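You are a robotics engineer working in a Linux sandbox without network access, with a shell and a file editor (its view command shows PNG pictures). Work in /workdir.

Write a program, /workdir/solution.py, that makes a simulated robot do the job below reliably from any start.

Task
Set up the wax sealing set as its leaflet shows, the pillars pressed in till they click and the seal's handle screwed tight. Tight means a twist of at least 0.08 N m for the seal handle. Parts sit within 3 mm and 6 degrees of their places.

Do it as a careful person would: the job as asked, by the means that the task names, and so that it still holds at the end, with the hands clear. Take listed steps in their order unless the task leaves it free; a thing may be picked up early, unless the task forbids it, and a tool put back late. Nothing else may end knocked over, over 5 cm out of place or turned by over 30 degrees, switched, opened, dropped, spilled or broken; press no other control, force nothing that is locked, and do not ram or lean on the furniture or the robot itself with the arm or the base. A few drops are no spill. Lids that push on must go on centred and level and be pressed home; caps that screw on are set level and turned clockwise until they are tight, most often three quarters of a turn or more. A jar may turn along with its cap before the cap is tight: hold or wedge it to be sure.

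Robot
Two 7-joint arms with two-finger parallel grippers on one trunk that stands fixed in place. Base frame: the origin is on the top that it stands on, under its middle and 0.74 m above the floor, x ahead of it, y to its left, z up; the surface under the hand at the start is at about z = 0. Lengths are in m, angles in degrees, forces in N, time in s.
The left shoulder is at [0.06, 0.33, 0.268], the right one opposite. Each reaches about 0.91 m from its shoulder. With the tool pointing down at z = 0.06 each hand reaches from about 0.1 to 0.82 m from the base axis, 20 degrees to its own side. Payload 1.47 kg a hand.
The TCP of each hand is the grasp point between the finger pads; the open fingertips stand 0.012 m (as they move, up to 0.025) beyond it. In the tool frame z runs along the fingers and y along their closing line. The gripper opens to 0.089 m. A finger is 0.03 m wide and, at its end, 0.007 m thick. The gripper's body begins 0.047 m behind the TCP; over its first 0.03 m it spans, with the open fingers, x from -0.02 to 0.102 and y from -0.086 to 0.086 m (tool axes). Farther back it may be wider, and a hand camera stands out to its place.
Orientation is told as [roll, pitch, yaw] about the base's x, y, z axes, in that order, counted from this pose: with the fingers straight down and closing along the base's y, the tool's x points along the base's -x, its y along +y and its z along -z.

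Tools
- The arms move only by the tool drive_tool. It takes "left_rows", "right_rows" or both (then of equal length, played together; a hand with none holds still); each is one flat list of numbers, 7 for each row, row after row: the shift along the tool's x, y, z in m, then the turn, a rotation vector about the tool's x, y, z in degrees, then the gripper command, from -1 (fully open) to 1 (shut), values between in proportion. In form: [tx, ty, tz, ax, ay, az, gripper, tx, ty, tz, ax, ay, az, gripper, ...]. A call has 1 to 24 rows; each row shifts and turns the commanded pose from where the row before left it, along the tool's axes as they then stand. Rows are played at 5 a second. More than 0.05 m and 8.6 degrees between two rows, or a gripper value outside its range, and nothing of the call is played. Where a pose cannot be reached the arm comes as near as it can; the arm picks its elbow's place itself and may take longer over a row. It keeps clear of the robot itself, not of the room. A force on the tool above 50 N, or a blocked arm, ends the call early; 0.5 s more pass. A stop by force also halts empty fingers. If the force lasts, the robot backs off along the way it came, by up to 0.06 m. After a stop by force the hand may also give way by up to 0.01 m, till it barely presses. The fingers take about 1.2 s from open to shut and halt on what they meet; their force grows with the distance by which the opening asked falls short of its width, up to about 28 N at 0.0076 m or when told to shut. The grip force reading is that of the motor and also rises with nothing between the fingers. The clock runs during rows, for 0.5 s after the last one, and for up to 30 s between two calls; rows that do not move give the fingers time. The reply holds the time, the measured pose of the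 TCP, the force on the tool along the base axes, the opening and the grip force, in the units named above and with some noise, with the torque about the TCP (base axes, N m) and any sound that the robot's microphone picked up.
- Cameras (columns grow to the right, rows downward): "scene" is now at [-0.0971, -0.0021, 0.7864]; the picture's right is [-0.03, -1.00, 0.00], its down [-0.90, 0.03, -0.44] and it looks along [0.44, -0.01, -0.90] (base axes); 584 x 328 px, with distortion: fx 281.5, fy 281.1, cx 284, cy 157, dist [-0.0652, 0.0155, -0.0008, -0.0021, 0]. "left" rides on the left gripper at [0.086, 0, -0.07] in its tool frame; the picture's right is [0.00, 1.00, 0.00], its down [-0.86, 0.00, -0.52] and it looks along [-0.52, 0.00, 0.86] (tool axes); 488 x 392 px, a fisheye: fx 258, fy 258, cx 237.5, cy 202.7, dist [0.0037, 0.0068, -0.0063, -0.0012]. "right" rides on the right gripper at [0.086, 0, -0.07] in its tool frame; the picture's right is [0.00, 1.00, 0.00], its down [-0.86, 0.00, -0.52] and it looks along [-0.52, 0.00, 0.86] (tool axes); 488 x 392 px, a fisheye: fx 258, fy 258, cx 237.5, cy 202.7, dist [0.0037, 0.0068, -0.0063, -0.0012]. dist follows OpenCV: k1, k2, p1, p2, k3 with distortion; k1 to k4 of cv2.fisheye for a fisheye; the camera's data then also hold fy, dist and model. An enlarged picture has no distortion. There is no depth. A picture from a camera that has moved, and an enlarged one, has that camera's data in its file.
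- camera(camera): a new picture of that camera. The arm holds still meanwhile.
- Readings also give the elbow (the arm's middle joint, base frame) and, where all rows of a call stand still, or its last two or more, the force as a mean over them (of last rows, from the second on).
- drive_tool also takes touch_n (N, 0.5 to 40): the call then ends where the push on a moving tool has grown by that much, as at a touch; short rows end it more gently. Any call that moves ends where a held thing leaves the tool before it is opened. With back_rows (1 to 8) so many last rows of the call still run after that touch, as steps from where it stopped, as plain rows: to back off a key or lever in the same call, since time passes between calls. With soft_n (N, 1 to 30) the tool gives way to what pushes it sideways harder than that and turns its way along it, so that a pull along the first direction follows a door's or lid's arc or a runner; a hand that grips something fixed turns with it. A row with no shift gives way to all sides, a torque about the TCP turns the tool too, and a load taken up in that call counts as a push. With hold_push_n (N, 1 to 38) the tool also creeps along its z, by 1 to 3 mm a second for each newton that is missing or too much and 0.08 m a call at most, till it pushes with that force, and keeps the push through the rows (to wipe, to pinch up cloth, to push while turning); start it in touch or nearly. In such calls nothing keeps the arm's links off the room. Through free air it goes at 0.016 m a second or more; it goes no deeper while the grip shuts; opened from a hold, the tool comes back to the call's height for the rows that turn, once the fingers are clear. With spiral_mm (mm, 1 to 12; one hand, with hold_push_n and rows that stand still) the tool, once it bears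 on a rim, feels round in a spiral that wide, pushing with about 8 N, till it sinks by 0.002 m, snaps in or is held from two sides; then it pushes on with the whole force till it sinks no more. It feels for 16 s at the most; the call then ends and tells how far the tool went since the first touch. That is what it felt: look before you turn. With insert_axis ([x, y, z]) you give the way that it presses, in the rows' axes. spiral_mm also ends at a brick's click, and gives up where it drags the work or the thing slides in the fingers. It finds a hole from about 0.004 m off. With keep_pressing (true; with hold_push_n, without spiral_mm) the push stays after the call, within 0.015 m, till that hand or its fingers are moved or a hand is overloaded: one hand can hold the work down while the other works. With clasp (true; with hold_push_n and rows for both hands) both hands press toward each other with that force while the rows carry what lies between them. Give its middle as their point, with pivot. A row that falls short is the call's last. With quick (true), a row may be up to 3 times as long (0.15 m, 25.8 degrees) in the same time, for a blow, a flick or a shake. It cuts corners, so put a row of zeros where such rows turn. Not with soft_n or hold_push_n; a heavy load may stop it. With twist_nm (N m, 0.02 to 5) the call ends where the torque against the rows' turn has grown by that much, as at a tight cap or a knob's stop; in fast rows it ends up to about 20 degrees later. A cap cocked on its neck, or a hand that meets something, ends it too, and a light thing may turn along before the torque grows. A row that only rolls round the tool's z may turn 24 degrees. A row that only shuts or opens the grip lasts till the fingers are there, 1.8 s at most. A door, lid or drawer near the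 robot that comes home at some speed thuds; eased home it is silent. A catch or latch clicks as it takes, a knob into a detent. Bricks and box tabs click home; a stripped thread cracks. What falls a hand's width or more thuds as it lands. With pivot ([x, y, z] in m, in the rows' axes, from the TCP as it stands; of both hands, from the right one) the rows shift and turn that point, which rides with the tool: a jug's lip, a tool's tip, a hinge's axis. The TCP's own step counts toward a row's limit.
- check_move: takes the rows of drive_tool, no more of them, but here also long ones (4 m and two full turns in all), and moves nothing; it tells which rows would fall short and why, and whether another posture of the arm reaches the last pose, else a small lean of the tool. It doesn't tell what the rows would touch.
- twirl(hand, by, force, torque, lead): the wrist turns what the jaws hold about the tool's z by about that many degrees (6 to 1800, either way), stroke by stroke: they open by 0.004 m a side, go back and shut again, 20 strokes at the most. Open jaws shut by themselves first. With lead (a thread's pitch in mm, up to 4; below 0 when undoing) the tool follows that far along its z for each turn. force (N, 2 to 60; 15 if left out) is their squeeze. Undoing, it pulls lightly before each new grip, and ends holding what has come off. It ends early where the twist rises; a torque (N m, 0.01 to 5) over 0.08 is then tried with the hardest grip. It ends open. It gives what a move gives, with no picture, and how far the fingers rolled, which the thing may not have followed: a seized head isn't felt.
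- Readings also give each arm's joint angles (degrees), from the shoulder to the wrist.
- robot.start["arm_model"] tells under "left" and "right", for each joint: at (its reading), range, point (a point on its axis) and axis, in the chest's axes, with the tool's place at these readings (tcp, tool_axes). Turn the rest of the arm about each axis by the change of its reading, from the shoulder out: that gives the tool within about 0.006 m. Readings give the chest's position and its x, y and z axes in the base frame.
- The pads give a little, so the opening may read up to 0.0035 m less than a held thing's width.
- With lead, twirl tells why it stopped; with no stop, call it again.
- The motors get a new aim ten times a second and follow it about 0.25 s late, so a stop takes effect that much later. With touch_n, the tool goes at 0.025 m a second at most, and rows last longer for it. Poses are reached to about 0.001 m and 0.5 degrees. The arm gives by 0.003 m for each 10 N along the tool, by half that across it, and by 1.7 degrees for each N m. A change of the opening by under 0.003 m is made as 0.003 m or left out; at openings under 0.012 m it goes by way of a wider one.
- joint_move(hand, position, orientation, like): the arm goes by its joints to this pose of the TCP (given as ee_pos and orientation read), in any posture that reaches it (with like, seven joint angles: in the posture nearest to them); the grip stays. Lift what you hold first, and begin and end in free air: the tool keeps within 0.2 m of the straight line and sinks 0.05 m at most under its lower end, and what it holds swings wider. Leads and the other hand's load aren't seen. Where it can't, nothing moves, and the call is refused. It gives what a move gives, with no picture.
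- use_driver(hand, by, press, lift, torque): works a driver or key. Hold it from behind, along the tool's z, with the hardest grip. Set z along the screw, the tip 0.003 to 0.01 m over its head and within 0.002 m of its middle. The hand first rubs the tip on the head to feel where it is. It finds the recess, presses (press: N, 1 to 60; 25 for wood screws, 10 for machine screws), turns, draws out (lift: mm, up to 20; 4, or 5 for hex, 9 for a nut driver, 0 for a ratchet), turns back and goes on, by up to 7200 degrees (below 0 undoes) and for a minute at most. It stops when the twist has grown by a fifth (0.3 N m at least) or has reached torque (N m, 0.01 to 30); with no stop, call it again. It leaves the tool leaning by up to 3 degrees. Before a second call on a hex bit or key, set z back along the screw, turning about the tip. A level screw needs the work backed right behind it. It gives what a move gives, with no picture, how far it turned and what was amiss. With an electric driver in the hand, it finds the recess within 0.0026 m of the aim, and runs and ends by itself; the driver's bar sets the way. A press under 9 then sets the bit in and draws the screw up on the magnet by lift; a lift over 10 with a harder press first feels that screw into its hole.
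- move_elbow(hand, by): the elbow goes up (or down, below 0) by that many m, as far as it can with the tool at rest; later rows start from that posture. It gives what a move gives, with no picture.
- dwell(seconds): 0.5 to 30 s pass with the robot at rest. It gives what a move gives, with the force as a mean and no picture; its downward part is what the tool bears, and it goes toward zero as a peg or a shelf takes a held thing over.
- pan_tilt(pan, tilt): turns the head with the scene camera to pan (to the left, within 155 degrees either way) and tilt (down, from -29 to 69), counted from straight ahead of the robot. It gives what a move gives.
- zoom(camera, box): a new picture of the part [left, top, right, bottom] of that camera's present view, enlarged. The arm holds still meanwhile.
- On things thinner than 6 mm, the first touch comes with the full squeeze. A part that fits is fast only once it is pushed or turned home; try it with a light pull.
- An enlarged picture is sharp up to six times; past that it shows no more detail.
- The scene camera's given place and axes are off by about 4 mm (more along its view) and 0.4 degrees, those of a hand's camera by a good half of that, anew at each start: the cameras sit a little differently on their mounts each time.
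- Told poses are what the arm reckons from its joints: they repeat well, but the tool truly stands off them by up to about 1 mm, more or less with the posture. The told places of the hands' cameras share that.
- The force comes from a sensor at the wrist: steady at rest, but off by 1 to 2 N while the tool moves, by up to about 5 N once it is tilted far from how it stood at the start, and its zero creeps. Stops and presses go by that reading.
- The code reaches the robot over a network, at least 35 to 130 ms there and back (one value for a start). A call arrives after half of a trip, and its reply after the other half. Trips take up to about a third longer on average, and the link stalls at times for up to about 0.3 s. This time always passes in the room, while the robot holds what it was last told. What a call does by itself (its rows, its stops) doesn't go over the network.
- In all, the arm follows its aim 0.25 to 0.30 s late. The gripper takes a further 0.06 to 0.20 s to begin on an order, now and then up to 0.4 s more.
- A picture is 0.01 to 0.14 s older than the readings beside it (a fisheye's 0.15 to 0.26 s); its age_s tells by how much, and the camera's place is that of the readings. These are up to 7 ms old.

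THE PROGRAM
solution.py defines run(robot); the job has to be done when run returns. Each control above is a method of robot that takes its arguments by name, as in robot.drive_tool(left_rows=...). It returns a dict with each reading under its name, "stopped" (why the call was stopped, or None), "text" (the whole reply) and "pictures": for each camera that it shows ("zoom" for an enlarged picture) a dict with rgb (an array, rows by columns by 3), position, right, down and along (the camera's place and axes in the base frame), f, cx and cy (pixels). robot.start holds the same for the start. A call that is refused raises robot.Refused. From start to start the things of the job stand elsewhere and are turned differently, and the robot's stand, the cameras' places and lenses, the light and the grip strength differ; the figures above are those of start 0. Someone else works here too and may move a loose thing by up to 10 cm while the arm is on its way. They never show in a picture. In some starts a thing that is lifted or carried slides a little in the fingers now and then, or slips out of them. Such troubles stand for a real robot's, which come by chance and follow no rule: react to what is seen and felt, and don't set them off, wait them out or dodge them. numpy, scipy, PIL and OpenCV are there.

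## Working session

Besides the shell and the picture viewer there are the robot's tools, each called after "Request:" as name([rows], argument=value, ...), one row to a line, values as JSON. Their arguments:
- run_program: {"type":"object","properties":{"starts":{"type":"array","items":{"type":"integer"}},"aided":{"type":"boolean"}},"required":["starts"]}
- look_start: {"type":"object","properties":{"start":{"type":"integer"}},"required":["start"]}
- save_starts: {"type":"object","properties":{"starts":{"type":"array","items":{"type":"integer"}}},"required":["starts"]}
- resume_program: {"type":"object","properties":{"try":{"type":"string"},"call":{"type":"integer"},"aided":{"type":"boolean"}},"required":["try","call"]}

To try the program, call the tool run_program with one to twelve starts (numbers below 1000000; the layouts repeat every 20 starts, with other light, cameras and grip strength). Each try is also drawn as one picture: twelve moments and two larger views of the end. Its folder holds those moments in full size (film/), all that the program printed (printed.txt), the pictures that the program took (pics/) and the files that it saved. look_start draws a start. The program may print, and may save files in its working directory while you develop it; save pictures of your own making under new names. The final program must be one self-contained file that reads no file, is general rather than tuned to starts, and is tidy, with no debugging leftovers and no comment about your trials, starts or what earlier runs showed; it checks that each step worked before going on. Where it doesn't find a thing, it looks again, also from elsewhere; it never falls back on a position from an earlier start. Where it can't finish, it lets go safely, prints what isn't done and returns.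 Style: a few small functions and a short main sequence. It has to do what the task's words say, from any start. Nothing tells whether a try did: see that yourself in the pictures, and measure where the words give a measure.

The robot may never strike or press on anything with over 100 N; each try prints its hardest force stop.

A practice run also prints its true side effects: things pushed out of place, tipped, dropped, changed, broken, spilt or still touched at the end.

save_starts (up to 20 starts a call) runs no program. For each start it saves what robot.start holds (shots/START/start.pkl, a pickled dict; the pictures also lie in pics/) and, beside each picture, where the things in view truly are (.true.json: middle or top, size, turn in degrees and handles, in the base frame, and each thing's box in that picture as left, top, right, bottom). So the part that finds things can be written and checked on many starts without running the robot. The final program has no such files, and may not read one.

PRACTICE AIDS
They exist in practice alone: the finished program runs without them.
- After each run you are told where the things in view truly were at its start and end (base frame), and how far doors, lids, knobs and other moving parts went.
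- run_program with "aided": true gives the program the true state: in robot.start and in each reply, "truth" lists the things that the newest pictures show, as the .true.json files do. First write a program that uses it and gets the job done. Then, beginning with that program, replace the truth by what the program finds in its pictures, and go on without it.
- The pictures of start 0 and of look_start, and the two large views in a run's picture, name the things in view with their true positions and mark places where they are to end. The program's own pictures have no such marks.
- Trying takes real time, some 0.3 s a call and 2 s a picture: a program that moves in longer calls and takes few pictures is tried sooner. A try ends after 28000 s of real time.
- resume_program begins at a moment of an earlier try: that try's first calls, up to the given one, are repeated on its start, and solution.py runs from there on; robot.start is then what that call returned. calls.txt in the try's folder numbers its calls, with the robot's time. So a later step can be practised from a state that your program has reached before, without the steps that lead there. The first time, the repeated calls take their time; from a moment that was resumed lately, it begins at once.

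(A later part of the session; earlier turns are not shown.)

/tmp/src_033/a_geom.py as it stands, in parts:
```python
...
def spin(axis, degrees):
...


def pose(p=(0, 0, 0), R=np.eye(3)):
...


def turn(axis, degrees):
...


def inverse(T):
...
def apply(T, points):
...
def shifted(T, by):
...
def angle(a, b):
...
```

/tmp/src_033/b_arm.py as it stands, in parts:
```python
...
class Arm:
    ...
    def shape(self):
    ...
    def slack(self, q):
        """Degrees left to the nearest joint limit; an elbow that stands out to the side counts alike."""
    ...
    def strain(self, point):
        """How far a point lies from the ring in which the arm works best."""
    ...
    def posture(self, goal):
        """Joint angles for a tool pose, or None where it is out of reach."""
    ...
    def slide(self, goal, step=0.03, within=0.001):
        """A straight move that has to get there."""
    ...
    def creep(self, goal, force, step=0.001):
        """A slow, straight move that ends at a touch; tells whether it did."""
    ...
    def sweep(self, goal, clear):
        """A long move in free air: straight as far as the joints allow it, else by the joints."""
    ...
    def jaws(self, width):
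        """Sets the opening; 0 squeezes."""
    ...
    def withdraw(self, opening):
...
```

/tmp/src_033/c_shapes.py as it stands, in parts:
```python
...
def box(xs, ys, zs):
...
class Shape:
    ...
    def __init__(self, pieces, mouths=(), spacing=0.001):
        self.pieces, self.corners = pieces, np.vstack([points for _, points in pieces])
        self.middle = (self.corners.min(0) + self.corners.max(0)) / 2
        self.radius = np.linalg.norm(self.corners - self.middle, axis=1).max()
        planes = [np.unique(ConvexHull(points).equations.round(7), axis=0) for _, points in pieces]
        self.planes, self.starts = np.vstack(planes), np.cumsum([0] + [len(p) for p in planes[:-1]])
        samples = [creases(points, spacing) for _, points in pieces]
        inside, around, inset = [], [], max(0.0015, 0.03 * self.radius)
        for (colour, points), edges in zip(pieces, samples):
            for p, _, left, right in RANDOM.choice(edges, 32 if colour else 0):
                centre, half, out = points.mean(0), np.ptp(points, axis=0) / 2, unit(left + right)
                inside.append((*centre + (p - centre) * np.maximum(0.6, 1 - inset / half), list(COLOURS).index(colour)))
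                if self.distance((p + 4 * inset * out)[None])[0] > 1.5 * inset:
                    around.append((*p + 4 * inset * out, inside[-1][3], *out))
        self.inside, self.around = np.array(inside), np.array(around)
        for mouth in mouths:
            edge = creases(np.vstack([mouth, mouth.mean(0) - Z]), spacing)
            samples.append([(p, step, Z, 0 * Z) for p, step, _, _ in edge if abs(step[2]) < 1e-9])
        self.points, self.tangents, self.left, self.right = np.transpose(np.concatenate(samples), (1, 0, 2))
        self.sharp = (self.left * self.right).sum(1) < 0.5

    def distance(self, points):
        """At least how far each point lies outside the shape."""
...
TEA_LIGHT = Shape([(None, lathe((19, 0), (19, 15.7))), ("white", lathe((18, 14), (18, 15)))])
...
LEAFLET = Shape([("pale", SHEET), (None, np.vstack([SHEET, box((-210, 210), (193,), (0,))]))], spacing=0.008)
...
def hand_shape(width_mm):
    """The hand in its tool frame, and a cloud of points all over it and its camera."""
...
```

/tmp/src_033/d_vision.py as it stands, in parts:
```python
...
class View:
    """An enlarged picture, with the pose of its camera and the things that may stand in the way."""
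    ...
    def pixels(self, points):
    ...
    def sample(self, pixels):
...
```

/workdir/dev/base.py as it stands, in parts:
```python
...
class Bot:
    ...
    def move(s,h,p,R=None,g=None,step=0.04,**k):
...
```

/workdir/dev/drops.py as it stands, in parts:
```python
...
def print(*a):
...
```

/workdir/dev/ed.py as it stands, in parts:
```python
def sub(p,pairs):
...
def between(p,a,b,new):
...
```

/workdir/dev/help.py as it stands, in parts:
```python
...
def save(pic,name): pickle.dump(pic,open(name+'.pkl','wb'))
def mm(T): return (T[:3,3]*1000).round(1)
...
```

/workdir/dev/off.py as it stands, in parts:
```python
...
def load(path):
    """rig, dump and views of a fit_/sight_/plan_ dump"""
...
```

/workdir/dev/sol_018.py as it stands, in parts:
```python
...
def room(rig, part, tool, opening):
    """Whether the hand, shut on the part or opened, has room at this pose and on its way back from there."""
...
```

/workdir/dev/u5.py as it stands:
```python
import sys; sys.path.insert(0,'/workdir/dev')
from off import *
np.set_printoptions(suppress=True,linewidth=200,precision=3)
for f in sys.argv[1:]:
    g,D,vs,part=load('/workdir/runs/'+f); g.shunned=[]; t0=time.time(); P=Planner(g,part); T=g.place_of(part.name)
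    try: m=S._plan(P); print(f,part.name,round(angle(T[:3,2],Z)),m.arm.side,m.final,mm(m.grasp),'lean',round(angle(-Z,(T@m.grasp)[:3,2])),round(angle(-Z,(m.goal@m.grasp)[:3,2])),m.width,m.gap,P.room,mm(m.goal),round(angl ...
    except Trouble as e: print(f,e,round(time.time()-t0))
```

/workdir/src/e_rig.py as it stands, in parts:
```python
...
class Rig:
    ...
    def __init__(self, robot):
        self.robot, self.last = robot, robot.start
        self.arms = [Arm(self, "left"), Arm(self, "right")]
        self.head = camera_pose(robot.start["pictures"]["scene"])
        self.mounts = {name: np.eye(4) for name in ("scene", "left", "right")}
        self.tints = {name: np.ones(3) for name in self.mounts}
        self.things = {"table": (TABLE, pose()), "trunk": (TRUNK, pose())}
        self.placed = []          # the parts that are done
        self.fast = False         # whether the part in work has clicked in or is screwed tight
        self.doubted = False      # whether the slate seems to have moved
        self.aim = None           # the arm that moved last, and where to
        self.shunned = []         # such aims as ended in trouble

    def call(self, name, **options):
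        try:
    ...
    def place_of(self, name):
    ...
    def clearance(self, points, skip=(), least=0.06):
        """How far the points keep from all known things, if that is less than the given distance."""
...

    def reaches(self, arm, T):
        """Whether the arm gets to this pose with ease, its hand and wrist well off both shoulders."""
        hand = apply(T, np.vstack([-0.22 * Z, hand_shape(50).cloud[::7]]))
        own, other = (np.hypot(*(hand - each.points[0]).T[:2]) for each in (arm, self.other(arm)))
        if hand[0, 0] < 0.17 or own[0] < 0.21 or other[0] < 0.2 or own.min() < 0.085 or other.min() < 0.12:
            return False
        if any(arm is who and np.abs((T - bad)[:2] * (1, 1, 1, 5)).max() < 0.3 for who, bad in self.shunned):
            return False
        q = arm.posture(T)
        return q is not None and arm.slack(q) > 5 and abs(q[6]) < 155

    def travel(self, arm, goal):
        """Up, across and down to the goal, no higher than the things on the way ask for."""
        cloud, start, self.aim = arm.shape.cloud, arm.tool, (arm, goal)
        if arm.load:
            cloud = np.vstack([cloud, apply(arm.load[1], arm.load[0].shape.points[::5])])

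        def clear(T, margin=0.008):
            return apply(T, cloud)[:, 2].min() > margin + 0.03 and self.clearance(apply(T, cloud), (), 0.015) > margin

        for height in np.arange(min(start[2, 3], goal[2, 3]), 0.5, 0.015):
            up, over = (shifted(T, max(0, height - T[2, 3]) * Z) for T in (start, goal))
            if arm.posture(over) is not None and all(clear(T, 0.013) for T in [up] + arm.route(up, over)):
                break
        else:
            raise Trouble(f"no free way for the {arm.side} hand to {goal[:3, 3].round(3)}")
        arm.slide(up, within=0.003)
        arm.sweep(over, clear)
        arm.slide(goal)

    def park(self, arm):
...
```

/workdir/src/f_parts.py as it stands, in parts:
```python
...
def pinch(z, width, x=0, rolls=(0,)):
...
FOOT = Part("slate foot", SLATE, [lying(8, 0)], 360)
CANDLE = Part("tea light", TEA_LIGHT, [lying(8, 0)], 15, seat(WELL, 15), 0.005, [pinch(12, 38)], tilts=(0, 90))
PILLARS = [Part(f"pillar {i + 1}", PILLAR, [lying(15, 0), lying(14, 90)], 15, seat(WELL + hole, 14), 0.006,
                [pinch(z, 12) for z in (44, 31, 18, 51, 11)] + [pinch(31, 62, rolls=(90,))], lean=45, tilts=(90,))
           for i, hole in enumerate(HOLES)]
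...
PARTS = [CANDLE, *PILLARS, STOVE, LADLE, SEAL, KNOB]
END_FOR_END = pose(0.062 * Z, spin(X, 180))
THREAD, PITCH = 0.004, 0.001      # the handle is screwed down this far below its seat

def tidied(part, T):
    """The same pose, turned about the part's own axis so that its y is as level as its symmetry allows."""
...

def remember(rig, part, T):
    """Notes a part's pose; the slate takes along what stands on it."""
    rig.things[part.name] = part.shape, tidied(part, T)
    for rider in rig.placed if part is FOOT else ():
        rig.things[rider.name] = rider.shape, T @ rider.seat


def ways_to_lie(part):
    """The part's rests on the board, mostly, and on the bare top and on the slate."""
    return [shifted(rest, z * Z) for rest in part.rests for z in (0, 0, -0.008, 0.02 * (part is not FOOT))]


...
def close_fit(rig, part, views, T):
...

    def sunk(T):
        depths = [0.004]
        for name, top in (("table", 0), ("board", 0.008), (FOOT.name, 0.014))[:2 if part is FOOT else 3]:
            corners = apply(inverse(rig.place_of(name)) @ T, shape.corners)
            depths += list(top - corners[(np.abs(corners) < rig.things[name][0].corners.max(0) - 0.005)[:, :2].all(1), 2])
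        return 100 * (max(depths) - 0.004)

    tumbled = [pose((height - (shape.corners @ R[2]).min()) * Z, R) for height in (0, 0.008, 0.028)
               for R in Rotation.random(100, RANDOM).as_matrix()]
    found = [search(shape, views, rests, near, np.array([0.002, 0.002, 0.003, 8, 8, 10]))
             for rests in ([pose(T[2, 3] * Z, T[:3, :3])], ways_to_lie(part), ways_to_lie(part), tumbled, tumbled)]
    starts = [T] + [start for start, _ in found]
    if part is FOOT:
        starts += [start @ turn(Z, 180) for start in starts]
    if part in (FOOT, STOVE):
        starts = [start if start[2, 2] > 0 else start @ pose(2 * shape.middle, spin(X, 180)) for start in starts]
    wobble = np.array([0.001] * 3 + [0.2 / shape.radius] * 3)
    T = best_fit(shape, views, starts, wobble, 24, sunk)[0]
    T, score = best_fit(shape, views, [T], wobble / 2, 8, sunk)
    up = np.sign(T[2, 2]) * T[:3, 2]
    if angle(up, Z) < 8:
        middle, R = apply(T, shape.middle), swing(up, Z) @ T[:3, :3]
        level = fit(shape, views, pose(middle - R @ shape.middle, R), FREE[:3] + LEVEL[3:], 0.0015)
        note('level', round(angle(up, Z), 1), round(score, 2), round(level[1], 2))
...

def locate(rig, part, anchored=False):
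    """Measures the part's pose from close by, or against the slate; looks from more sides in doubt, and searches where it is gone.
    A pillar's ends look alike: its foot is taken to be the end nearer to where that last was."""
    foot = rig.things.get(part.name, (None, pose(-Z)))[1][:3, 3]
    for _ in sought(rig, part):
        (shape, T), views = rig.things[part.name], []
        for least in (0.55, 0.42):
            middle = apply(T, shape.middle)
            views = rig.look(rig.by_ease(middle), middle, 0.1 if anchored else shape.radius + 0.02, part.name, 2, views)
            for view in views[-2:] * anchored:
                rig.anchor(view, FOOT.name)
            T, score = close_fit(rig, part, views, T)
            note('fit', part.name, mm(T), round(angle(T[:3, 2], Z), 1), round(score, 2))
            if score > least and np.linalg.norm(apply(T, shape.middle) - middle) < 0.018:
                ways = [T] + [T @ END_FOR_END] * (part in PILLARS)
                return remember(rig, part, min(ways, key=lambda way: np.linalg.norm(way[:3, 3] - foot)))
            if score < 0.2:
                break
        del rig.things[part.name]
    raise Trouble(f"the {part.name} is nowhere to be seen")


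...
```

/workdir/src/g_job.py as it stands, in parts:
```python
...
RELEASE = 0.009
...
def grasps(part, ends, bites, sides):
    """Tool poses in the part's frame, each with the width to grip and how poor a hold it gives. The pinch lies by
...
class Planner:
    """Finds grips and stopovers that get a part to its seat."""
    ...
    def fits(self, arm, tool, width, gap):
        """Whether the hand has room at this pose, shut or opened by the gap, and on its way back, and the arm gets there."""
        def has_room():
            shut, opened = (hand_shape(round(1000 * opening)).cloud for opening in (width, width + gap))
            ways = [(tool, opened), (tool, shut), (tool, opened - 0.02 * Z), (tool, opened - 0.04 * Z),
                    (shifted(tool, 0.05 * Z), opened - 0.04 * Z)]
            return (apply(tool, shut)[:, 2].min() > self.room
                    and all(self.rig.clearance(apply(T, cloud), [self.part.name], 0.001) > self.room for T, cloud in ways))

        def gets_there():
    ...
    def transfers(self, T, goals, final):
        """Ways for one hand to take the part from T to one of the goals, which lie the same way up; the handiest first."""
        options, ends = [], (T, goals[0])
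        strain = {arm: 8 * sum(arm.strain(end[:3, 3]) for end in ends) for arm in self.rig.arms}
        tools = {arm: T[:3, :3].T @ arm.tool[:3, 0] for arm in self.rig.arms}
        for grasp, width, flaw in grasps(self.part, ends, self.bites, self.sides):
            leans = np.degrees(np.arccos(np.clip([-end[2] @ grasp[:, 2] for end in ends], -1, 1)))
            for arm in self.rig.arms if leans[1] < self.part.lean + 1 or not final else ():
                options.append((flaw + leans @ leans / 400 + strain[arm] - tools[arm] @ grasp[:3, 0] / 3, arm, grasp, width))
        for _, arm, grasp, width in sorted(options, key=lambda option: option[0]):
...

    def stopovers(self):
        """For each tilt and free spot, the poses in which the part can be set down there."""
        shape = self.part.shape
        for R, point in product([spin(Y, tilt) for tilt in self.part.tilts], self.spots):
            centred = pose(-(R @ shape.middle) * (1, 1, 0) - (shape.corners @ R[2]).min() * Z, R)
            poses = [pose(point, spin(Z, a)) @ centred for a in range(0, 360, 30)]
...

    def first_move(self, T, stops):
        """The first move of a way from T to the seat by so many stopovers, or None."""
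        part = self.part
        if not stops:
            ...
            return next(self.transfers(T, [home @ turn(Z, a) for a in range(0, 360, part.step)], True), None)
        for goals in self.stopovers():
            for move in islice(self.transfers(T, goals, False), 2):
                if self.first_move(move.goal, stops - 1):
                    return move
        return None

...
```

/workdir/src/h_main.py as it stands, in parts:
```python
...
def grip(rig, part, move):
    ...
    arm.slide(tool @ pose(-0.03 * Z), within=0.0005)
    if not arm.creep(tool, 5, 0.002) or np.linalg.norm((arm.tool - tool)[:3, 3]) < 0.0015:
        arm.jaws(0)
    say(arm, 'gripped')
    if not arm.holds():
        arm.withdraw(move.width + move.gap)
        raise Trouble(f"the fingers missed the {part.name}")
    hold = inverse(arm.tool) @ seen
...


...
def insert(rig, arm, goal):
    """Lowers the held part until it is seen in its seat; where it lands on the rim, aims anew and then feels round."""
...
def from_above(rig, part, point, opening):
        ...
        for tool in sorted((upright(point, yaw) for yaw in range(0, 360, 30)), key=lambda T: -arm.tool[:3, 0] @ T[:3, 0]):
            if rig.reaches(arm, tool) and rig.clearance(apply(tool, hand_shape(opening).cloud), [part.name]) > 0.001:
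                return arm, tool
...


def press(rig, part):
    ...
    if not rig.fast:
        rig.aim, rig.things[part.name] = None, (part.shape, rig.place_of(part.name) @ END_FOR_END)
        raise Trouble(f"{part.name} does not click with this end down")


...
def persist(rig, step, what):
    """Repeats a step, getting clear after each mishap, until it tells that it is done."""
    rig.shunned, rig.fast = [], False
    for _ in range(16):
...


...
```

View /tmp/a.png

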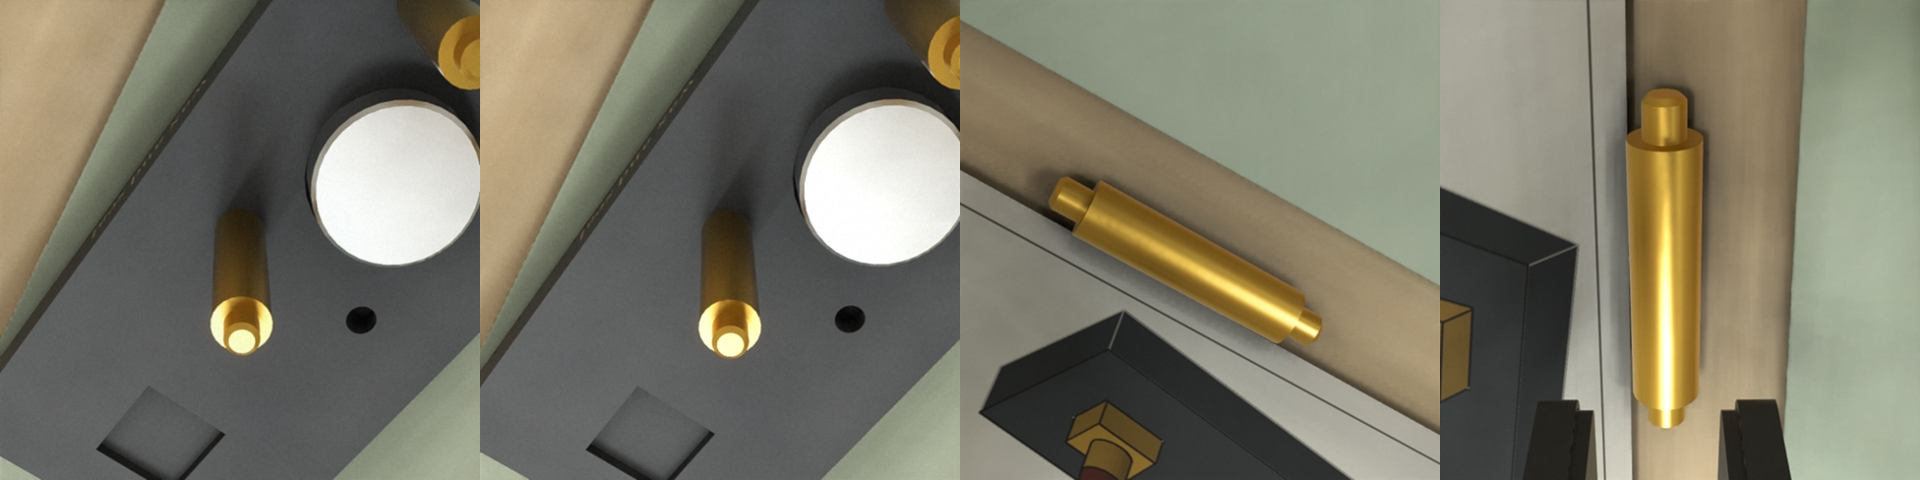

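```bash
cd /workdir && cat > dev/u7.py <<'EOF'
import sys; sys.path.insert(0,'/workdir/dev')
from off import *
ims=[]; FL=pose(2*TEA_LIGHT.middle,spin(X,180))
for f in sorted(glob.glob('/workdir/runs/03[356]*/fit_*.pkl')):
    D=pickle.load(open(f,'rb'))
    if D['part']!='tea light' or D['result'][1]<0.5: continue
    T=D['result'][0]; T=T if T[2,2]>-0.1 else T@FL
    out=[]
    for p,m,t,sc in D['raw'][-2:]:
        v=View(p,m,t,[])
        g=np.mgrid[-12:12.1:0.25,-12:12.1:0.25].transpose(1,2,0)/1000
        P=apply(T,np.dstack([g,np.full(g.shape[:2],0.017)]))
        im=v.sample(v.pixels(P)); L=np.log(np.nan_to_num(im).mean(2)+4)
        dog=np.abs(cv2.GaussianBlur(L,(0,0),1.2)-cv2.GaussianBlur(L,(0,0),6)); r=np.hypot(*g.transpose(2,0,1))
        out.append(round(float(dog[r<0.007].max()),3)); ims.append(np.nan_to_num(im).clip(0,255).astype('uint8'))
    print(f.split('runs/')[1],round(angle(T[:3,2],Z)),out)
n=16; ims+=[ims[0]*0]*(-len(ims)%n)
Image.fromarray(np.vstack([np.hstack(ims[i:i+n]) for i in range(0,len(ims),n)])).save('/tmp/a.png')
EOF
python3 dev/u7.py | awk '{printf "%s | ", $0}' | sed 's/\.pkl//g; s/_start/s/g; s/fit_//g'
```

```text
033s14/315 0 [0.511, 0.395] | 033s14/43 0 [0.409, 0.497] | 033s14/80 0 [0.398, 0.312] | 033s17/369 0 [0.427, 0.376] | 033s17/52 0 [0.432, 0.451] | 033s17/81 0 [0.276, 0.408] | 035s0/105 0 [0.371, 0.499] | 035s0/47 0 [0.33, 0.478] | 035s0/77 0 [0.497, 0.446] | 035s13/109 0 [0.417, 0.471] | 035s13/45 0 [0.397, 0.484] | 035s13/67 0 [0.433, 0.459] | 035s13/73 0 [0.38, 0.354] | 035s5/119 91 [0.038, 0.07] | 035s5/131 91 [0.112, 0.036] | 035s5/137 91 [0.122, 0.134] | 035s5/145 91 [0.14, 0.039] | 035s5/155 91 [0.145, 0.142] | 035s5/164 91 [0.114, 0.039] | 035s5/170 90 [0.123, 0.141] | 035s5/176 91 [0.126, 0.038] | 035s5/183 91 [0.144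, 0.141] | 035s5/191 91 [0.117, 0.038] | 035s5/200 91 [0.13, 0.128] | 035s5/209 91 [0.131, 0.039] | 035s5/218 91 [0.133, 0.154] | 035s5/227 91 [0.136, 0.039] | 035s5/237 90 [0.126, 0.151] | 035s5/45 0 [0.407, 0.242] | 035s8/113 0 [0.418, 0.419] | 035s8/45 17 [0.432, 0.364] | 035s8/76 0 [0.357, 0.267] | 036s1/119 0 [0.01, 0.017] | 036s1/127 0 [0.005, 0.01] | 036s1/49 0 [0.326, 0.511] | 036s1/55 0 [0.449, 0.356] | 036s1/90 0 [0.011, 0.013] | 036s2/116 0 [0.008, 0.012] | 036s2/126 0 [0.009, 0.01] | 036s2/50 18 [0.331, 0.432] | 036s2/88 0 [0.012, 0.012] | 036s4/110 0 [0.008, 0.001] | 036s4/47 0 [0.414, 0.499] | 036s4/81 0 [0.009, 0.002] | 036s6/124 0 [0.339, 0.28] | 036s6/54 0 [0.404, 0.274] | 036s6/89 0 [0.353, 0.253] | 
```

View /tmp/a.png

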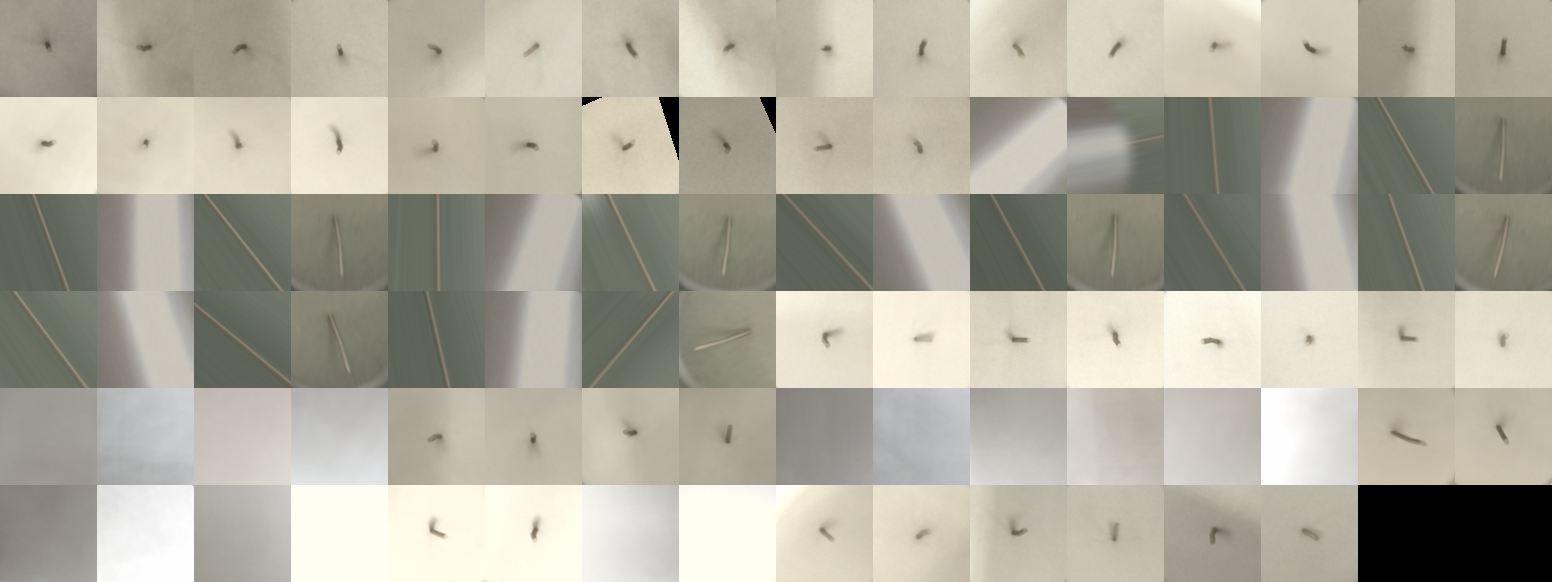

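```bash
cd /workdir && python3 - <<'EOF'
import sys; sys.path.insert(0,'dev')
from ed import *
sub('c_shapes.py',[
('''        self.radius = np.linalg.norm(self.corners - self.middle, axis=1).max()
''','''        self.radius = np.linalg.norm(self.corners - self.middle, axis=1).max()
        self.over = pose(2 * self.middle, spin(X, 180))
''')])
sub('e_rig.py',[
('''    def reaches(self, arm, T):''','''    def room(self, hand, T, skip):
        """How far a hand at this pose keeps from all known things, thin ones included, up to a few millimetres."""
        thin = [apply(inverse(T) @ at, shape.corners) for name, (shape, at) in self.things.items()
                if name not in skip and shape.radius < 0.06 and at[2, 3] + shape.radius > 0.04]
        return min([self.clearance(apply(T, hand.cloud), skip, 0.002)] + [hand.distance(points).min() for points in thin])

    def reaches(self, arm, T):'''),
('''        arm.sweep(over, clear)
        arm.slide(goal)
''','''        arm.sweep(over, clear)
        arm.slide(goal, step=0.015)
''')])
sub('f_parts.py',[
('[pinch(12, 38)], tilts=(0, 90))','[pinch(z, 38) for z in (12, 8, 4)], tilts=(0, 90))'),
('END_FOR_END = pose(0.062 * Z, spin(X, 180))\n',''),
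('start @ pose(2 * shape.middle, spin(X, 180)) for','start @ shape.over for'),
('''    rig.things[part.name] = part.shape, tidied(part, T)
''','''    rig.things[part.name], leaflet = (part.shape, tidied(part, T)), rig.place_of("leaflet")
    overlap = -LEAFLET.distance(apply(inverse(leaflet) @ T, part.shape.corners)).min()
    rig.things["leaflet"] = LEAFLET, leaflet @ pose(max(0, overlap) * Y)
'''),
('"""Notes a part\'s pose; the slate takes along what stands on it."""','"""Notes a part\'s pose. The leaflet must stand behind it, and the slate takes along what stands on it."""'),
('''def locate(rig, part, anchored=False):
    """Measures the part's pose from close by, or against the slate; looks from more sides in doubt, and searches where it is gone.
    A pillar's ends look alike: its foot is taken to be the end nearer to where that last was."""
''','''def wick(view, T):
    """Above 0 where the view shows a wick on top of a tea light at T, below 0 where it shows a bare face."""
    if angle(view.camera[:3, 3] - T[:3, 3], T[:3, 2]) > 70:
        return 0
    face = apply(T, box(np.linspace(-12, 12, 49), np.linspace(-12, 12, 49), (17,))).reshape(49, 49, 3)
    light = np.log(np.nan_to_num(view.sample(view.pixels(face))).mean(2) + 4)
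    return np.abs(cv2.GaussianBlur(light, (0, 0), 0.6) - cv2.GaussianBlur(light, (0, 0), 3))[12:-12, 12:-12].max() - 0.06


def right_way_up(part, views, T, foot):
    """The outline doesn't tell a tea light's ends apart, but the wick does. A pillar's ends look alike:
    its foot is taken to be the end nearer to where that last was."""
    if part is CANDLE:
        return max(T, T @ part.shape.over, key=lambda way: sum(wick(view, way) for view in views))
    if part in PILLARS:
        return min(T, T @ part.shape.over, key=lambda way: np.linalg.norm(way[:3, 3] - foot))
    return T


def locate(rig, part, anchored=False):
    """Measures the part's pose from close by, or against the slate; looks from more sides in doubt,
    and searches where the part is gone."""
'''),
('''                ways = [T] + [T @ END_FOR_END] * (part in PILLARS)
                return remember(rig, part, min(ways, key=lambda way: np.linalg.norm(way[:3, 3] - foot)))
''','''                return remember(rig, part, right_way_up(part, views, T, foot))
''')])
sub('g_job.py',[
('''            shut, opened = (hand_shape(round(1000 * opening)).cloud for opening in (width, width + gap))
            ways = [(tool, opened), (tool, shut), (tool, opened - 0.02 * Z), (tool, opened - 0.04 * Z),
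                    (shifted(tool, 0.05 * Z), opened - 0.04 * Z)]
            return (apply(tool, shut)[:, 2].min() > self.room
                    and all(self.rig.clearance(apply(T, cloud), [self.part.name], 0.001) > self.room for T, cloud in ways))
''','''            shut, opened = (hand_shape(round(1000 * opening)) for opening in (width, width + gap))
            back = [tool @ pose(-depth * Z) for depth in (0.02, 0.04)]
            ways = [(opened, tool), (shut, tool)] + [(opened, T) for T in (*back, shifted(back[1], 0.05 * Z))]
            return (apply(tool, shut.cloud)[:, 2].min() > self.room
                    and all(self.rig.room(hand, T, [self.part.name]) > self.room for hand, T in ways))
''')])
sub('h_main.py',[
('rig.clearance(apply(tool, hand_shape(opening).cloud), [part.name]) > 0.001','rig.room(hand_shape(opening), tool, [part.name]) > 0.001'),
('@ END_FOR_END)','@ part.shape.over)')])
EOF
dev/build.sh dev/none.py; cat > dev/u4.py <<'EOF'
import sys; sys.path.insert(0,'/workdir/dev')
from off import *
from collections import Counter
np.set_printoptions(suppress=True,linewidth=200,precision=3)
for f in sys.argv[1:]:
    g,D,vs,part=load('/workdir/runs/'+f); sh=g.shunned
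    P=Planner(g,part); T=g.place_of(part.name); home=g.place_of(FOOT.name)@part.seat; goals=[home@turn(Z,a) for a in range(0,360,part.step)]; print(f,len(sh),T[:3,3],T[:3,2])
    for grasp,w,flaw in grasps(part,(T,goals[0]),P.bites,()):
        if angle(-Z,(home@grasp)[:3,2])>46 or abs(grasp[1,3])>0.001 or flaw>3.5: continue
        tool=T@grasp; r=g.room(hand_shape(22),tool,[part.name]); out=[]
        for arm in g.arms:
            q=arm.posture(tool); out.append((g.reaches(arm,tool),None if q is None else (round(arm.slack(q)),round(q[6])),sum(P.fits(arm,G@grasp,w,RELEASE) for G in goals)))
        if r>0.0008: print('  ',mm(grasp),round(angle(-Z,tool[:3,2])),round(grasp[2,0],1),[(bool(a),b,int(c)) for a,b,c in out])
EOF
python3 dev/u4.py 036_start1/plan_835.pkl 036_start1/plan_862.pkl 036_start1/plan_883.pkl 036_start2/plan_329.pkl | head -50
```

```text
036_start1/plan_835.pkl 2 [0.233 0.013 0.015] [-0.866 -0.5    0.004]
036_start1/plan_862.pkl 2 [0.16  0.068 0.013] [ 0.504 -0.864  0.005]
036_start1/plan_883.pkl 2 [ 0.19  -0.028  0.013] [ 0.495  0.869 -0.001]
036_start2/plan_329.pkl 2 [ 0.28  -0.065  0.013] [-0.505 -0.863 -0.006]
```

```bash
cd /workdir && sed -i 's/or flaw>3.5/or flaw>4.1/' dev/u4.py && python3 dev/u4.py 036_start1/plan_835.pkl 036_start1/plan_862.pkl 036_start1/plan_883.pkl 036_start2/plan_329.pkl 036_start2/plan_349.pkl | head -50; python3 dev/u5.py 036_start1/plan_835.pkl 036_start1/plan_757.pkl 036_start2/plan_432.pkl
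```

```text
036_start1/plan_835.pkl 2 [0.233 0.013 0.015] [-0.866 -0.5    0.004]
   [-23.7   0.   51.4] 45 -0.7 [(False, (23, 152), 7), (False, (18, 155), 8)]
   [-22.5   0.   54.5] 52 -0.6 [(False, (19, 156), 14), (False, (11, 164), 13)]
   [-21.    0.   57.3] 60 -0.5 [(False, (17, 158), 21), (False, (4, 171), 20)]
   [-23.7   0.   51.4] 45 0.7 [(False, (48, -28), 6), (False, (19, -25), 5)]
036_start1/plan_862.pkl 2 [0.16  0.068 0.013] [ 0.504 -0.864  0.005]
036_start1/plan_883.pkl 2 [ 0.19  -0.028  0.013] [ 0.495  0.869 -0.001]
036_start2/plan_329.pkl 2 [ 0.28  -0.065  0.013] [-0.505 -0.863 -0.006]
036_start2/plan_349.pkl 2 [ 0.266 -0.123  0.015] [ 0.006  1.    -0.004]
   [-23.7   0.   51.4] 45 -0.7 [(True, (23, -152), 13), (False, (9, 166), 14)]
   [-22.5   0.   54.5] 53 -0.6 [(False, (14, -161), 16), (False, (8, 167), 16)]
036_start1/plan_835.pkl pillar 3 90 right False [-20.   0.  44.] lean 0 0 0.012 0.018 0.0008 [158.6  69.8  14. ] 90 8
036_start1/plan_757.pkl pillar 3 180 right False [-22.5   0.    7.5] lean 37 52 0.012 0.018 0.0008 [234.4  46.5  14. ] 90 40
036_start2/plan_432.pkl pillar 2 90 left False [-21.3   5.7  44. ] lean 15 15 0.012 0.005 -0.0025 [ 265.5 -124.4   13.9] 90 18
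```

```bash
cd /workdir && python3 - <<'EOF'
import sys; sys.path.insert(0,'dev')
from ed import *
between('f_parts.py','    def sunk(T):','    tumbled =','''    def sunk(T):
        return 100 * max(0, depth(rig, shape, T, slate=part is not FOOT) - 0.004)

''')
between('f_parts.py','def remember(','def ways_to_lie','''def depth(rig, shape, T, slate=False):
    """How far a shape reaches down into the top, the board or, if asked, the floor of the slate's holes."""
    depths = []
    for name, level in [("table", 0), ("board", 0.008)] + [(FOOT.name, 0.014)] * slate:
        corners, limits = apply(inverse(rig.place_of(name)) @ T, shape.corners), rig.things[name][0].corners.max(0)
        depths += list(level - corners[(np.abs(corners) < limits - 0.005)[:, :2].all(1), 2])
    return max(depths)


def remember(rig, part, T):
    """Notes a part's pose, settled on what it lies on. The leaflet must stand behind it,
    and the slate takes along what stands on it."""
    sunk, leaflet = depth(rig, part.shape, T), rig.place_of("leaflet")
    T = tidied(part, shifted(T, sunk * (abs(sunk) < 0.0025) * Z))
    gap = LEAFLET.distance(apply(inverse(leaflet) @ T, part.shape.corners)).min()
    rig.things.update({part.name: (part.shape, T), "leaflet": (LEAFLET, leaflet @ pose(max(0, -gap) * Y))})
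    for rider in rig.placed if part is FOOT else ():
        rig.things[rider.name] = rider.shape, T @ rider.seat


''')
sub('g_job.py',[
('''            for move in islice(self.transfers(T, goals, False), 2):
                if self.first_move(move.goal, stops - 1):
''','''            for move in islice(self.transfers(T, goals, False), 3):
                landings = [pose(move.goal[:3, 3] + (0.003 * s, 0.003 * s, 0), spin(Z, 4 * s) @ move.goal[:3, :3]) for s in (1, -1)]
                if all(self.first_move(landing, stops - 1) for landing in landings):
'''),
('"""The first move of a way from T to the seat by so many stopovers, or None."""','"""The first move of a way from T to the seat by so many stopovers, at which the part may land a little off."""')])
EOF
dev/build.sh dev/none.py; sed -i 's/g.shunned=\[\]; t0/g.shunned=[]; remember(g,part,g.place_of(part.name)); t0/' dev/u5.py; python3 dev/u5.py 036_start1/plan_835.pkl 036_start1/plan_862.pkl 036_start1/plan_883.pkl 036_start1/plan_757.pkl 033_start17/plan_493.pkl > /tmp/o1 & python3 dev/u5.py 036_start2/plan_432.pkl 036_start2/plan_159.pkl 036_start2/plan_291.pkl 036_start2/plan_329.pkl 035_start5/plan_119.pkl; wait; cat /tmp/o1
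cat > dev/u4.py <<'EOF'
import sys; sys.path.insert(0,'/workdir/dev')
from off import *
np.set_printoptions(suppress=True,linewidth=200,precision=4)
g,D,vs,part=load('/workdir/runs/036_start2/plan_432.pkl'); g.shunned=[]; L=g.place_of('leaflet'); print(L[:3,3],L[:3,1]); remember(g,part,g.place_of(part.name)); print(g.place_of('leaflet')[:3,3])
T=g.place_of(part.name); print(T[:3,3],T[:3,2],LEAFLET.distance(apply(inverse(g.place_of('leaflet'))@T,part.shape.corners)).min())
for grasp,w,flaw in grasps(part,(T,T),(0.003,),(0,-1,1)):
    if w>0.06:
        tool=T@grasp; h=hand_shape(68)
        c={k:round(1000*g.clearance(apply(tool,h.cloud),[n for n in g.things if n!=k],0.01),1) for k in ('leaflet','board','table')}
        if min(c.values())>-1.5: print(tool[:3,2].round(2),tool[:3,0].round(2),c,[g.reaches(a,tool) for a in g.arms])
EOF
python3 dev/u4.py | head -30
```

```text
036_start2/plan_432.pkl pillar 2 90 left False [-21.3   5.7  44. ] lean 15 15 0.012 0.005 -0.0025 [ 265.5 -124.4   13.9] 90 18
036_start2/plan_159.pkl pillar 1 90 left False [-20.6  -3.9  31. ] lean 22 22 0.062 0.01 0.0008 [250.  -66.6  13.9] 90 10
036_start2/plan_291.pkl the pillar 1 can't be gripped where it lies 73
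036_start2/plan_329.pkl pillar 1 90 left False [-20.   0.  44.] lean 0 0 0.012 0.018 0.0008 [ 265.5 -124.4   13.9] 90 2
035_start5/plan_119.pkl tea light 91 left False [-14.2   0.   12. ] lean 1 0 0.038 0.018 0.0008 [263.1 -23.5  26.9] 90 25
036_start1/plan_835.pkl pillar 3 90 right False [-20.   0.  44.] lean 0 0 0.012 0.018 0.0008 [158.6  69.8  14. ] 90 11
036_start1/plan_862.pkl pillar 3 90 right True [-23.7   0.   51.4] lean 45 45 0.012 0.018 0.0008 [331.  -44.   21.9] 0 1
036_start1/plan_883.pkl pillar 3 90 right False [-20.   0.  44.] lean 0 0 0.012 0.018 0.0008 [203.4  46.5  14. ] 90 5
036_start1/plan_757.pkl pillar 3 180 right False [-22.5   0.    7.5] lean 37 52 0.012 0.018 0.0008 [234.4  46.5  14. ] 90 50
033_start17/plan_493.pkl handle 83 right False [-20.8   5.6  56.7] lean 40 45 0.0245 0.01 0.0008 [252.2  76.    8. ] 0 1
[0.4445 0.0115 0.0002] [ 0.9994 -0.0347 -0.0004]
[0.4445 0.0115 0.0002]
[0.4362 0.0433 0.0061] [ 0.0185  0.9998 -0.0023] 0.005253895195558461
[ 0.61 -0.01 -0.79] [-0.79  0.01 -0.61] {'leaflet': np.float64(-1.4), 'board': np.float64(2.8), 'table': np.float64(2.3)} [np.True_, np.True_]
[ 0.38 -0.01 -0.92] [-0.92  0.02 -0.38] {'leaflet': np.float64(0.0), 'board': np.float64(3.0), 'table': np.float64(-1.4)} [np.True_, np.True_]
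[ 0.26 -0.01 -0.97] [-0.97  0.02 -0.26] {'leaflet': np.float64(-1.3), 'board': np.float64(4.1), 'table': np.float64(0.4)} [np.True_, np.True_]
[ 0.13 -0.   -0.99] [-0.99  0.02 -0.13] {'leaflet': np.float64(6.8), 'board': np.float64(-1.2), 'table': np.float64(0.8)} [np.True_, np.True_]
[-0.13  0.   -0.99] [-0.99  0.02  0.13] {'leaflet': np.float64(4.2), 'board': np.float64(-0.5), 'table': np.float64(3.9)} [np.True_, np.True_]
```

```bash
cd /workdir && cat > dev/u4.py <<'EOF'
import sys; sys.path.insert(0,'/workdir/dev')
from off import *
from collections import Counter
np.set_printoptions(suppress=True,linewidth=200,precision=3)
g,D,vs,part=load('/workdir/runs/036_start2/plan_291.pkl'); g.shunned=[]
P=Planner(g,part); T=g.place_of(part.name); print(P.spots); 
for goals in P.stopovers():
  C=Counter()
  for grasp,w,flaw in grasps(part,(T,goals[0]),(0.003,),()):
    if abs(grasp[1,3])>0.001: continue
    lean=round(angle(-Z,(T@grasp)[:3,2]))
    C['n',lean]+=1
    C['start room',lean]+=g.room(hand_shape(22),T@grasp,[part.name])>0.0008
    C['start fits',lean]+=any(P.fits(a,T@grasp,w,0.01) for a in g.arms)
    C['goal room',lean]+=any(g.room(hand_shape(21),G@grasp,[part.name])>0.0008 for G in goals)
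    C['goal fits',lean]+=any(P.fits(a,G@grasp,w,RELEASE) for G in goals for a in g.arms)
    C['both',lean]+=any(P.fits(a,T@grasp,w,0.01) and P.fits(a,G@grasp,w,RELEASE) for G in goals for a in g.arms)
  print(goals[0][:3,3],len(goals),{k:[int(C[k,l]) for l in (30,37,38,45,52,53,60)] for k in ('n','start room','start fits','goal room','goal fits','both')})
EOF
python3 dev/u4.py
```

```text
[array([ 0.266, -0.093,  0.008]), array([ 0.221, -0.063,  0.008]), array([ 0.22 , -0.123,  0.008]), array([0.386, 0.086, 0.008]), array([0.281, 0.162, 0.008]), array([0.206, 0.132, 0.008])]
[ 0.235 -0.093  0.014] 12 {'n': [20, 20, 0, 20, 20, 0, 20], 'start room': [10, 5, 0, 0, 0, 0, 0], 'start fits': [10, 3, 0, 0, 0, 0, 0], 'goal room': [5, 5, 0, 10, 10, 0, 10], 'goal fits': [0, 5, 0, 5, 10, 0, 10], 'both': [0, 0, 0, 0, 0, 0, 0]}
[ 0.19  -0.063  0.014] 12 {'n': [20, 20, 0, 20, 20, 0, 20], 'start room': [10, 5, 0, 0, 0, 0, 0], 'start fits': [10, 3, 0, 0, 0, 0, 0], 'goal room': [5, 5, 0, 10, 10, 0, 10], 'goal fits': [0, 5, 0, 5, 10, 0, 10], 'both': [0, 0, 0, 0, 0, 0, 0]}
[ 0.189 -0.123  0.014] 12 {'n': [20, 20, 0, 20, 20, 0, 20], 'start room': [10, 5, 0, 0, 0, 0, 0], 'start fits': [10, 3, 0, 0, 0, 0, 0], 'goal room': [5, 5, 0, 10, 10, 0, 10], 'goal fits': [2, 5, 0, 5, 10, 0, 10], 'both': [0, 0, 0, 0, 0, 0, 0]}
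[0.355 0.086 0.014] 12 {'n': [20, 20, 0, 20, 20, 0, 20], 'start room': [10, 5, 0, 0, 0, 0, 0], 'start fits': [10, 3, 0, 0, 0, 0, 0], 'goal room': [2, 5, 0, 6, 10, 0, 10], 'goal fits': [0, 5, 0, 6, 10, 0, 10], 'both': [0, 0, 0, 0, 0, 0, 0]}
[0.25  0.162 0.014] 12 {'n': [20, 20, 0, 20, 20, 0, 20], 'start room': [10, 5, 0, 0, 0, 0, 0], 'start fits': [10, 3, 0, 0, 0, 0, 0], 'goal room': [5, 5, 0, 9, 10, 0, 10], 'goal fits': [0, 5, 0, 5, 10, 0, 10], 'both': [0, 0, 0, 0, 0, 0, 0]}
[0.175 0.132 0.014] 12 {'n': [20, 20, 0, 20, 20, 0, 20], 'start room': [10, 5, 0, 0, 0, 0, 0], 'start fits': [10, 3, 0, 0, 0, 0, 0], 'goal room': [5, 5, 0, 10, 10, 0, 10], 'goal fits': [3, 5, 0, 5, 10, 0, 10], 'both': [0, 0, 0, 0, 0, 0, 0]}
```

```bash
cd /workdir && python3 - <<'EOF'
import sys; sys.path.insert(0,'dev')
from ed import *
sub('g_job.py',[
('''    def stopovers(self):
        """For each tilt and free spot, the poses in which the part can be set down there."""
        shape = self.part.shape
        for R, point in product([spin(Y, tilt) for tilt in self.part.tilts], self.spots):
''','''    def stopovers(self, T):
        """For each tilt and free spot, the poses in which the part can be set down there; one that stands
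        on its head can be tipped to any side."""
        shape, sides = self.part.shape, range(0, 360, 45 if self.part.step == 15 and T[2, 2] < -0.99 else 360)
        for point, R in product(self.spots, [spin(Y, tilt) @ spin(Z, side) for tilt in self.part.tilts for side in sides]):
'''),
('for goals in self.stopovers():','for goals in self.stopovers(T):'),
('options.append((flaw + leans @ leans / 400 + strain[arm] - tools[arm] @ grasp[:3, 0] / 3, arm, grasp, width))',
 '''effort = leans @ leans / 400 + strain[arm] - tools[arm] @ grasp[:3, 0] / 3
                options.append((flaw + effort + 15 * self.rig.missed.count(width), arm, grasp, width))'''),
])
sub('e_rig.py',[('''        self.shunned = []         # such aims as ended in trouble
''','''        self.shunned = []         # such aims as ended in trouble
        self.missed = []          # the widths of grips that took no hold
''')])
sub('h_main.py',[
('''    if not arm.creep(tool, 5, 0.002) or np.linalg.norm((arm.tool - tool)[:3, 3]) < 0.0015:
        arm.jaws(0)
''','''    if not arm.creep(tool, 5, 0.002) or np.linalg.norm((arm.tool - tool)[:3, 3]) < 0.007:
        arm.jaws(0)
'''),
('''        arm.withdraw(move.width + move.gap)
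''','''        rig.missed.append(move.width)
        arm.withdraw(move.width + move.gap)
'''),
('rig.shunned, rig.fast = [], False','rig.shunned, rig.missed, rig.fast = [], [], False')])
EOF
dev/build.sh dev/none.py; python3 dev/u5.py 036_start1/plan_757.pkl 036_start2/plan_291.pkl 033_start17/plan_493.pkl 035_start5/plan_119.pkl; cat > dev/u8.py <<'EOF'
import sys; sys.path.insert(0,'/workdir/dev')
from off import *
for f in sorted(glob.glob('/workdir/runs/03[356]*/fit_*.pkl')):
    D=pickle.load(open(f,'rb'))
    if D['part']!='tea light' or D['result'][1]<0.5: continue
    vs=[View(p,m,t,[]) for p,m,t,sc in D['raw']]; T=right_way_up(CANDLE,vs,D['result'][0],None)
    print(f.split('runs/')[1].replace('_start','s').replace('fit_','')[:-4],round(angle(T[:3,2],Z)),(round(np.degrees(np.arctan2(T[1,2],T[0,2]))) if abs(T[2,2])<0.5 else ''),end=' | ')
EOF
python3 dev/u8.py
```

```text
036_start1/plan_757.pkl pillar 3 180 right False [-22.5   0.    7.5] lean 37 52 0.012 0.018 0.0008 [234.4  46.5  14. ] 90 152
036_start2/plan_291.pkl pillar 1 180 left False [-16.8 -16.8  23.6] lean 45 45 0.012 0.018 0.0008 [265.5 -62.4  13.9] 90 160
033_start17/plan_493.pkl handle 83 right False [-20.8   5.6  56.7] lean 40 45 0.0245 0.01 0.0008 [252.2  76.    8. ] 0 1
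035_start5/plan_119.pkl tea light 91 left False [-14.2   0.   12. ] lean 1 0 0.038 0.018 0.0008 [263.1 -23.5  26.9] 90 21
033s14/315 0  | 033s14/43 0  | 033s14/80 0  | 033s17/369 0  | 033s17/52 0  | 033s17/81 0  | 035s0/105 0  | 035s0/47 0  | 035s0/77 0  | 035s13/109 0  | 035s13/45 0  | 035s13/67 0  | 035s13/73 0  | 035s5/119 91 79 | 035s5/131 91 80 | 035s5/137 91 80 | 035s5/145 91 80 | 035s5/155 91 80 | 035s5/164 91 80 | 035s5/170 90 80 | 035s5/176 91 80 | 035s5/183 91 80 | 035s5/191 91 80 | 035s5/200 91 80 | 035s5/209 91 80 | 035s5/218 91 80 | 035s5/227 91 80 | 035s5/237 90 80 | 035s5/45 0  | 035s8/113 0  | 035s8/45 17  | 035s8/76 0  | 036s1/119 180  | 036s1/127 180  | 036s1/49 0  | 036s1/55 0  | 036s1/90 180  | 036s2/116 180  | 036s2/126 180  | 036s2/50 18  | 036s2/88 180  | 036s4/110 180  | 036s4/47 0  | 036s4/81 180  | 036s6/124 0  | 036s6/54 0  | 036s6/89 0  | 
```

```bash
cd /workdir && python3 -m cProfile -s cumtime dev/u5.py 035_start8/plan_236.pkl 036_start2/plan_159.pkl 035_start5/plan_119.pkl | head -40 | cut -c1-130; python3 -c "
import solution as S; print(len(S.hand_shape(22).cloud))"
```

```text
035_start8/plan_236.pkl pillar 1 180 left False [-22.5   0.    7.5] lean 37 52 0.012 0.018 0.0008 [433.7 -46.7  13.8] 90 78
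036_start2/plan_159.pkl pillar 1 90 left False [-20.6  -3.9  31. ] lean 22 22 0.062 0.01 0.0008 [250.  -66.6  13.9] 90 10
035_start5/plan_119.pkl tea light 91 left False [-14.2   0.   12. ] lean 1 0 0.038 0.018 0.0008 [263.1 -23.5  26.9] 90 25
         36538344 function calls (36519101 primitive calls) in 114.523 seconds

   Ordered by: cumulative time

   ncalls  tottime  percall  cumtime  percall filename:lineno(function)
    390/1    0.005    0.000  114.524  114.524 {built-in method builtins.exec}
        1    0.002    0.002  114.524  114.524 u5.py:1(<module>)
        3    0.000    0.000  111.915   37.305 solution.py:1082(plan)
    70/10    0.050    0.001  111.915   11.191 solution.py:1069(first_move)
      167    3.726    0.022  110.601    0.662 solution.py:1042(transfers)
15927/12190    0.042    0.000   97.478    0.008 {built-in method builtins.all}
   295936    1.916    0.000   92.998    0.000 solution.py:1021(fits)
    47874    0.567    0.000   81.106    0.002 solution.py:1023(has_room)
    52344    0.084    0.000   78.549    0.002 solution.py:1028(<genexpr>)
    38533    1.045    0.000   78.465    0.002 solution.py:585(room)
    40480   13.869    0.000   53.998    0.001 solution.py:576(clearance)
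5679/5349    0.014    0.000   38.285    0.007 {built-in method builtins.next}
   108/90    0.000    0.000   28.611    0.318 solution.py:1078(<genexpr>)
   322741    5.238    0.000   27.384    0.000 solution.py:301(distance)
  2921103   25.411    0.000   25.411    0.000 {method 'reduce' of 'numpy.ufunc' objects}
    11066    0.034    0.000   22.422    0.002 solution.py:1054(<genexpr>)
   322741   16.794    0.000   16.794    0.000 {method 'reduceat' of 'numpy.ufunc' objects}
   563336    0.299    0.000   12.827    0.000 {method 'all' of 'numpy.ndarray' objects}
   563354    0.182    0.000   12.527    0.000 _methods.py:66(_all)
   253548    5.706    0.000   11.473    0.000 solution.py:984(grasps)
   894106   11.186    0.000   11.320    0.000 solution.py:45(apply)
  1270298    0.602    0.000   10.045    0.000 {method 'min' of 'numpy.ndarray' objects}
  1270675    0.346    0.000    9.445    0.000 _methods.py:45(_amin)
     1926    0.026    0.000    8.614    0.004 solution.py:1030(gets_there)
     5746    0.014    0.000    8.558    0.001 solution.py:1031(<genexpr>)
     3820    0.076    0.000    8.545    0.002 solution.py:591(reaches)
     3257    0.141    0.000    7.762    0.002 solution.py:149(posture)
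   803366    3.358    0.000    6.367    0.000 solution.py:41(inverse)
     3537    0.535    0.000    5.558    0.002 solution.py:127(follow)
  1068689    0.486    0.000    4.710    0.000 {method 'max' of 'numpy.ndarray' objects}
  1240754    1.708    0.000    4.696    0.000 solution.py:31(pose)
    32971    2.356    0.000    4.494    0.000 solution.py:117(forward)
1220
```

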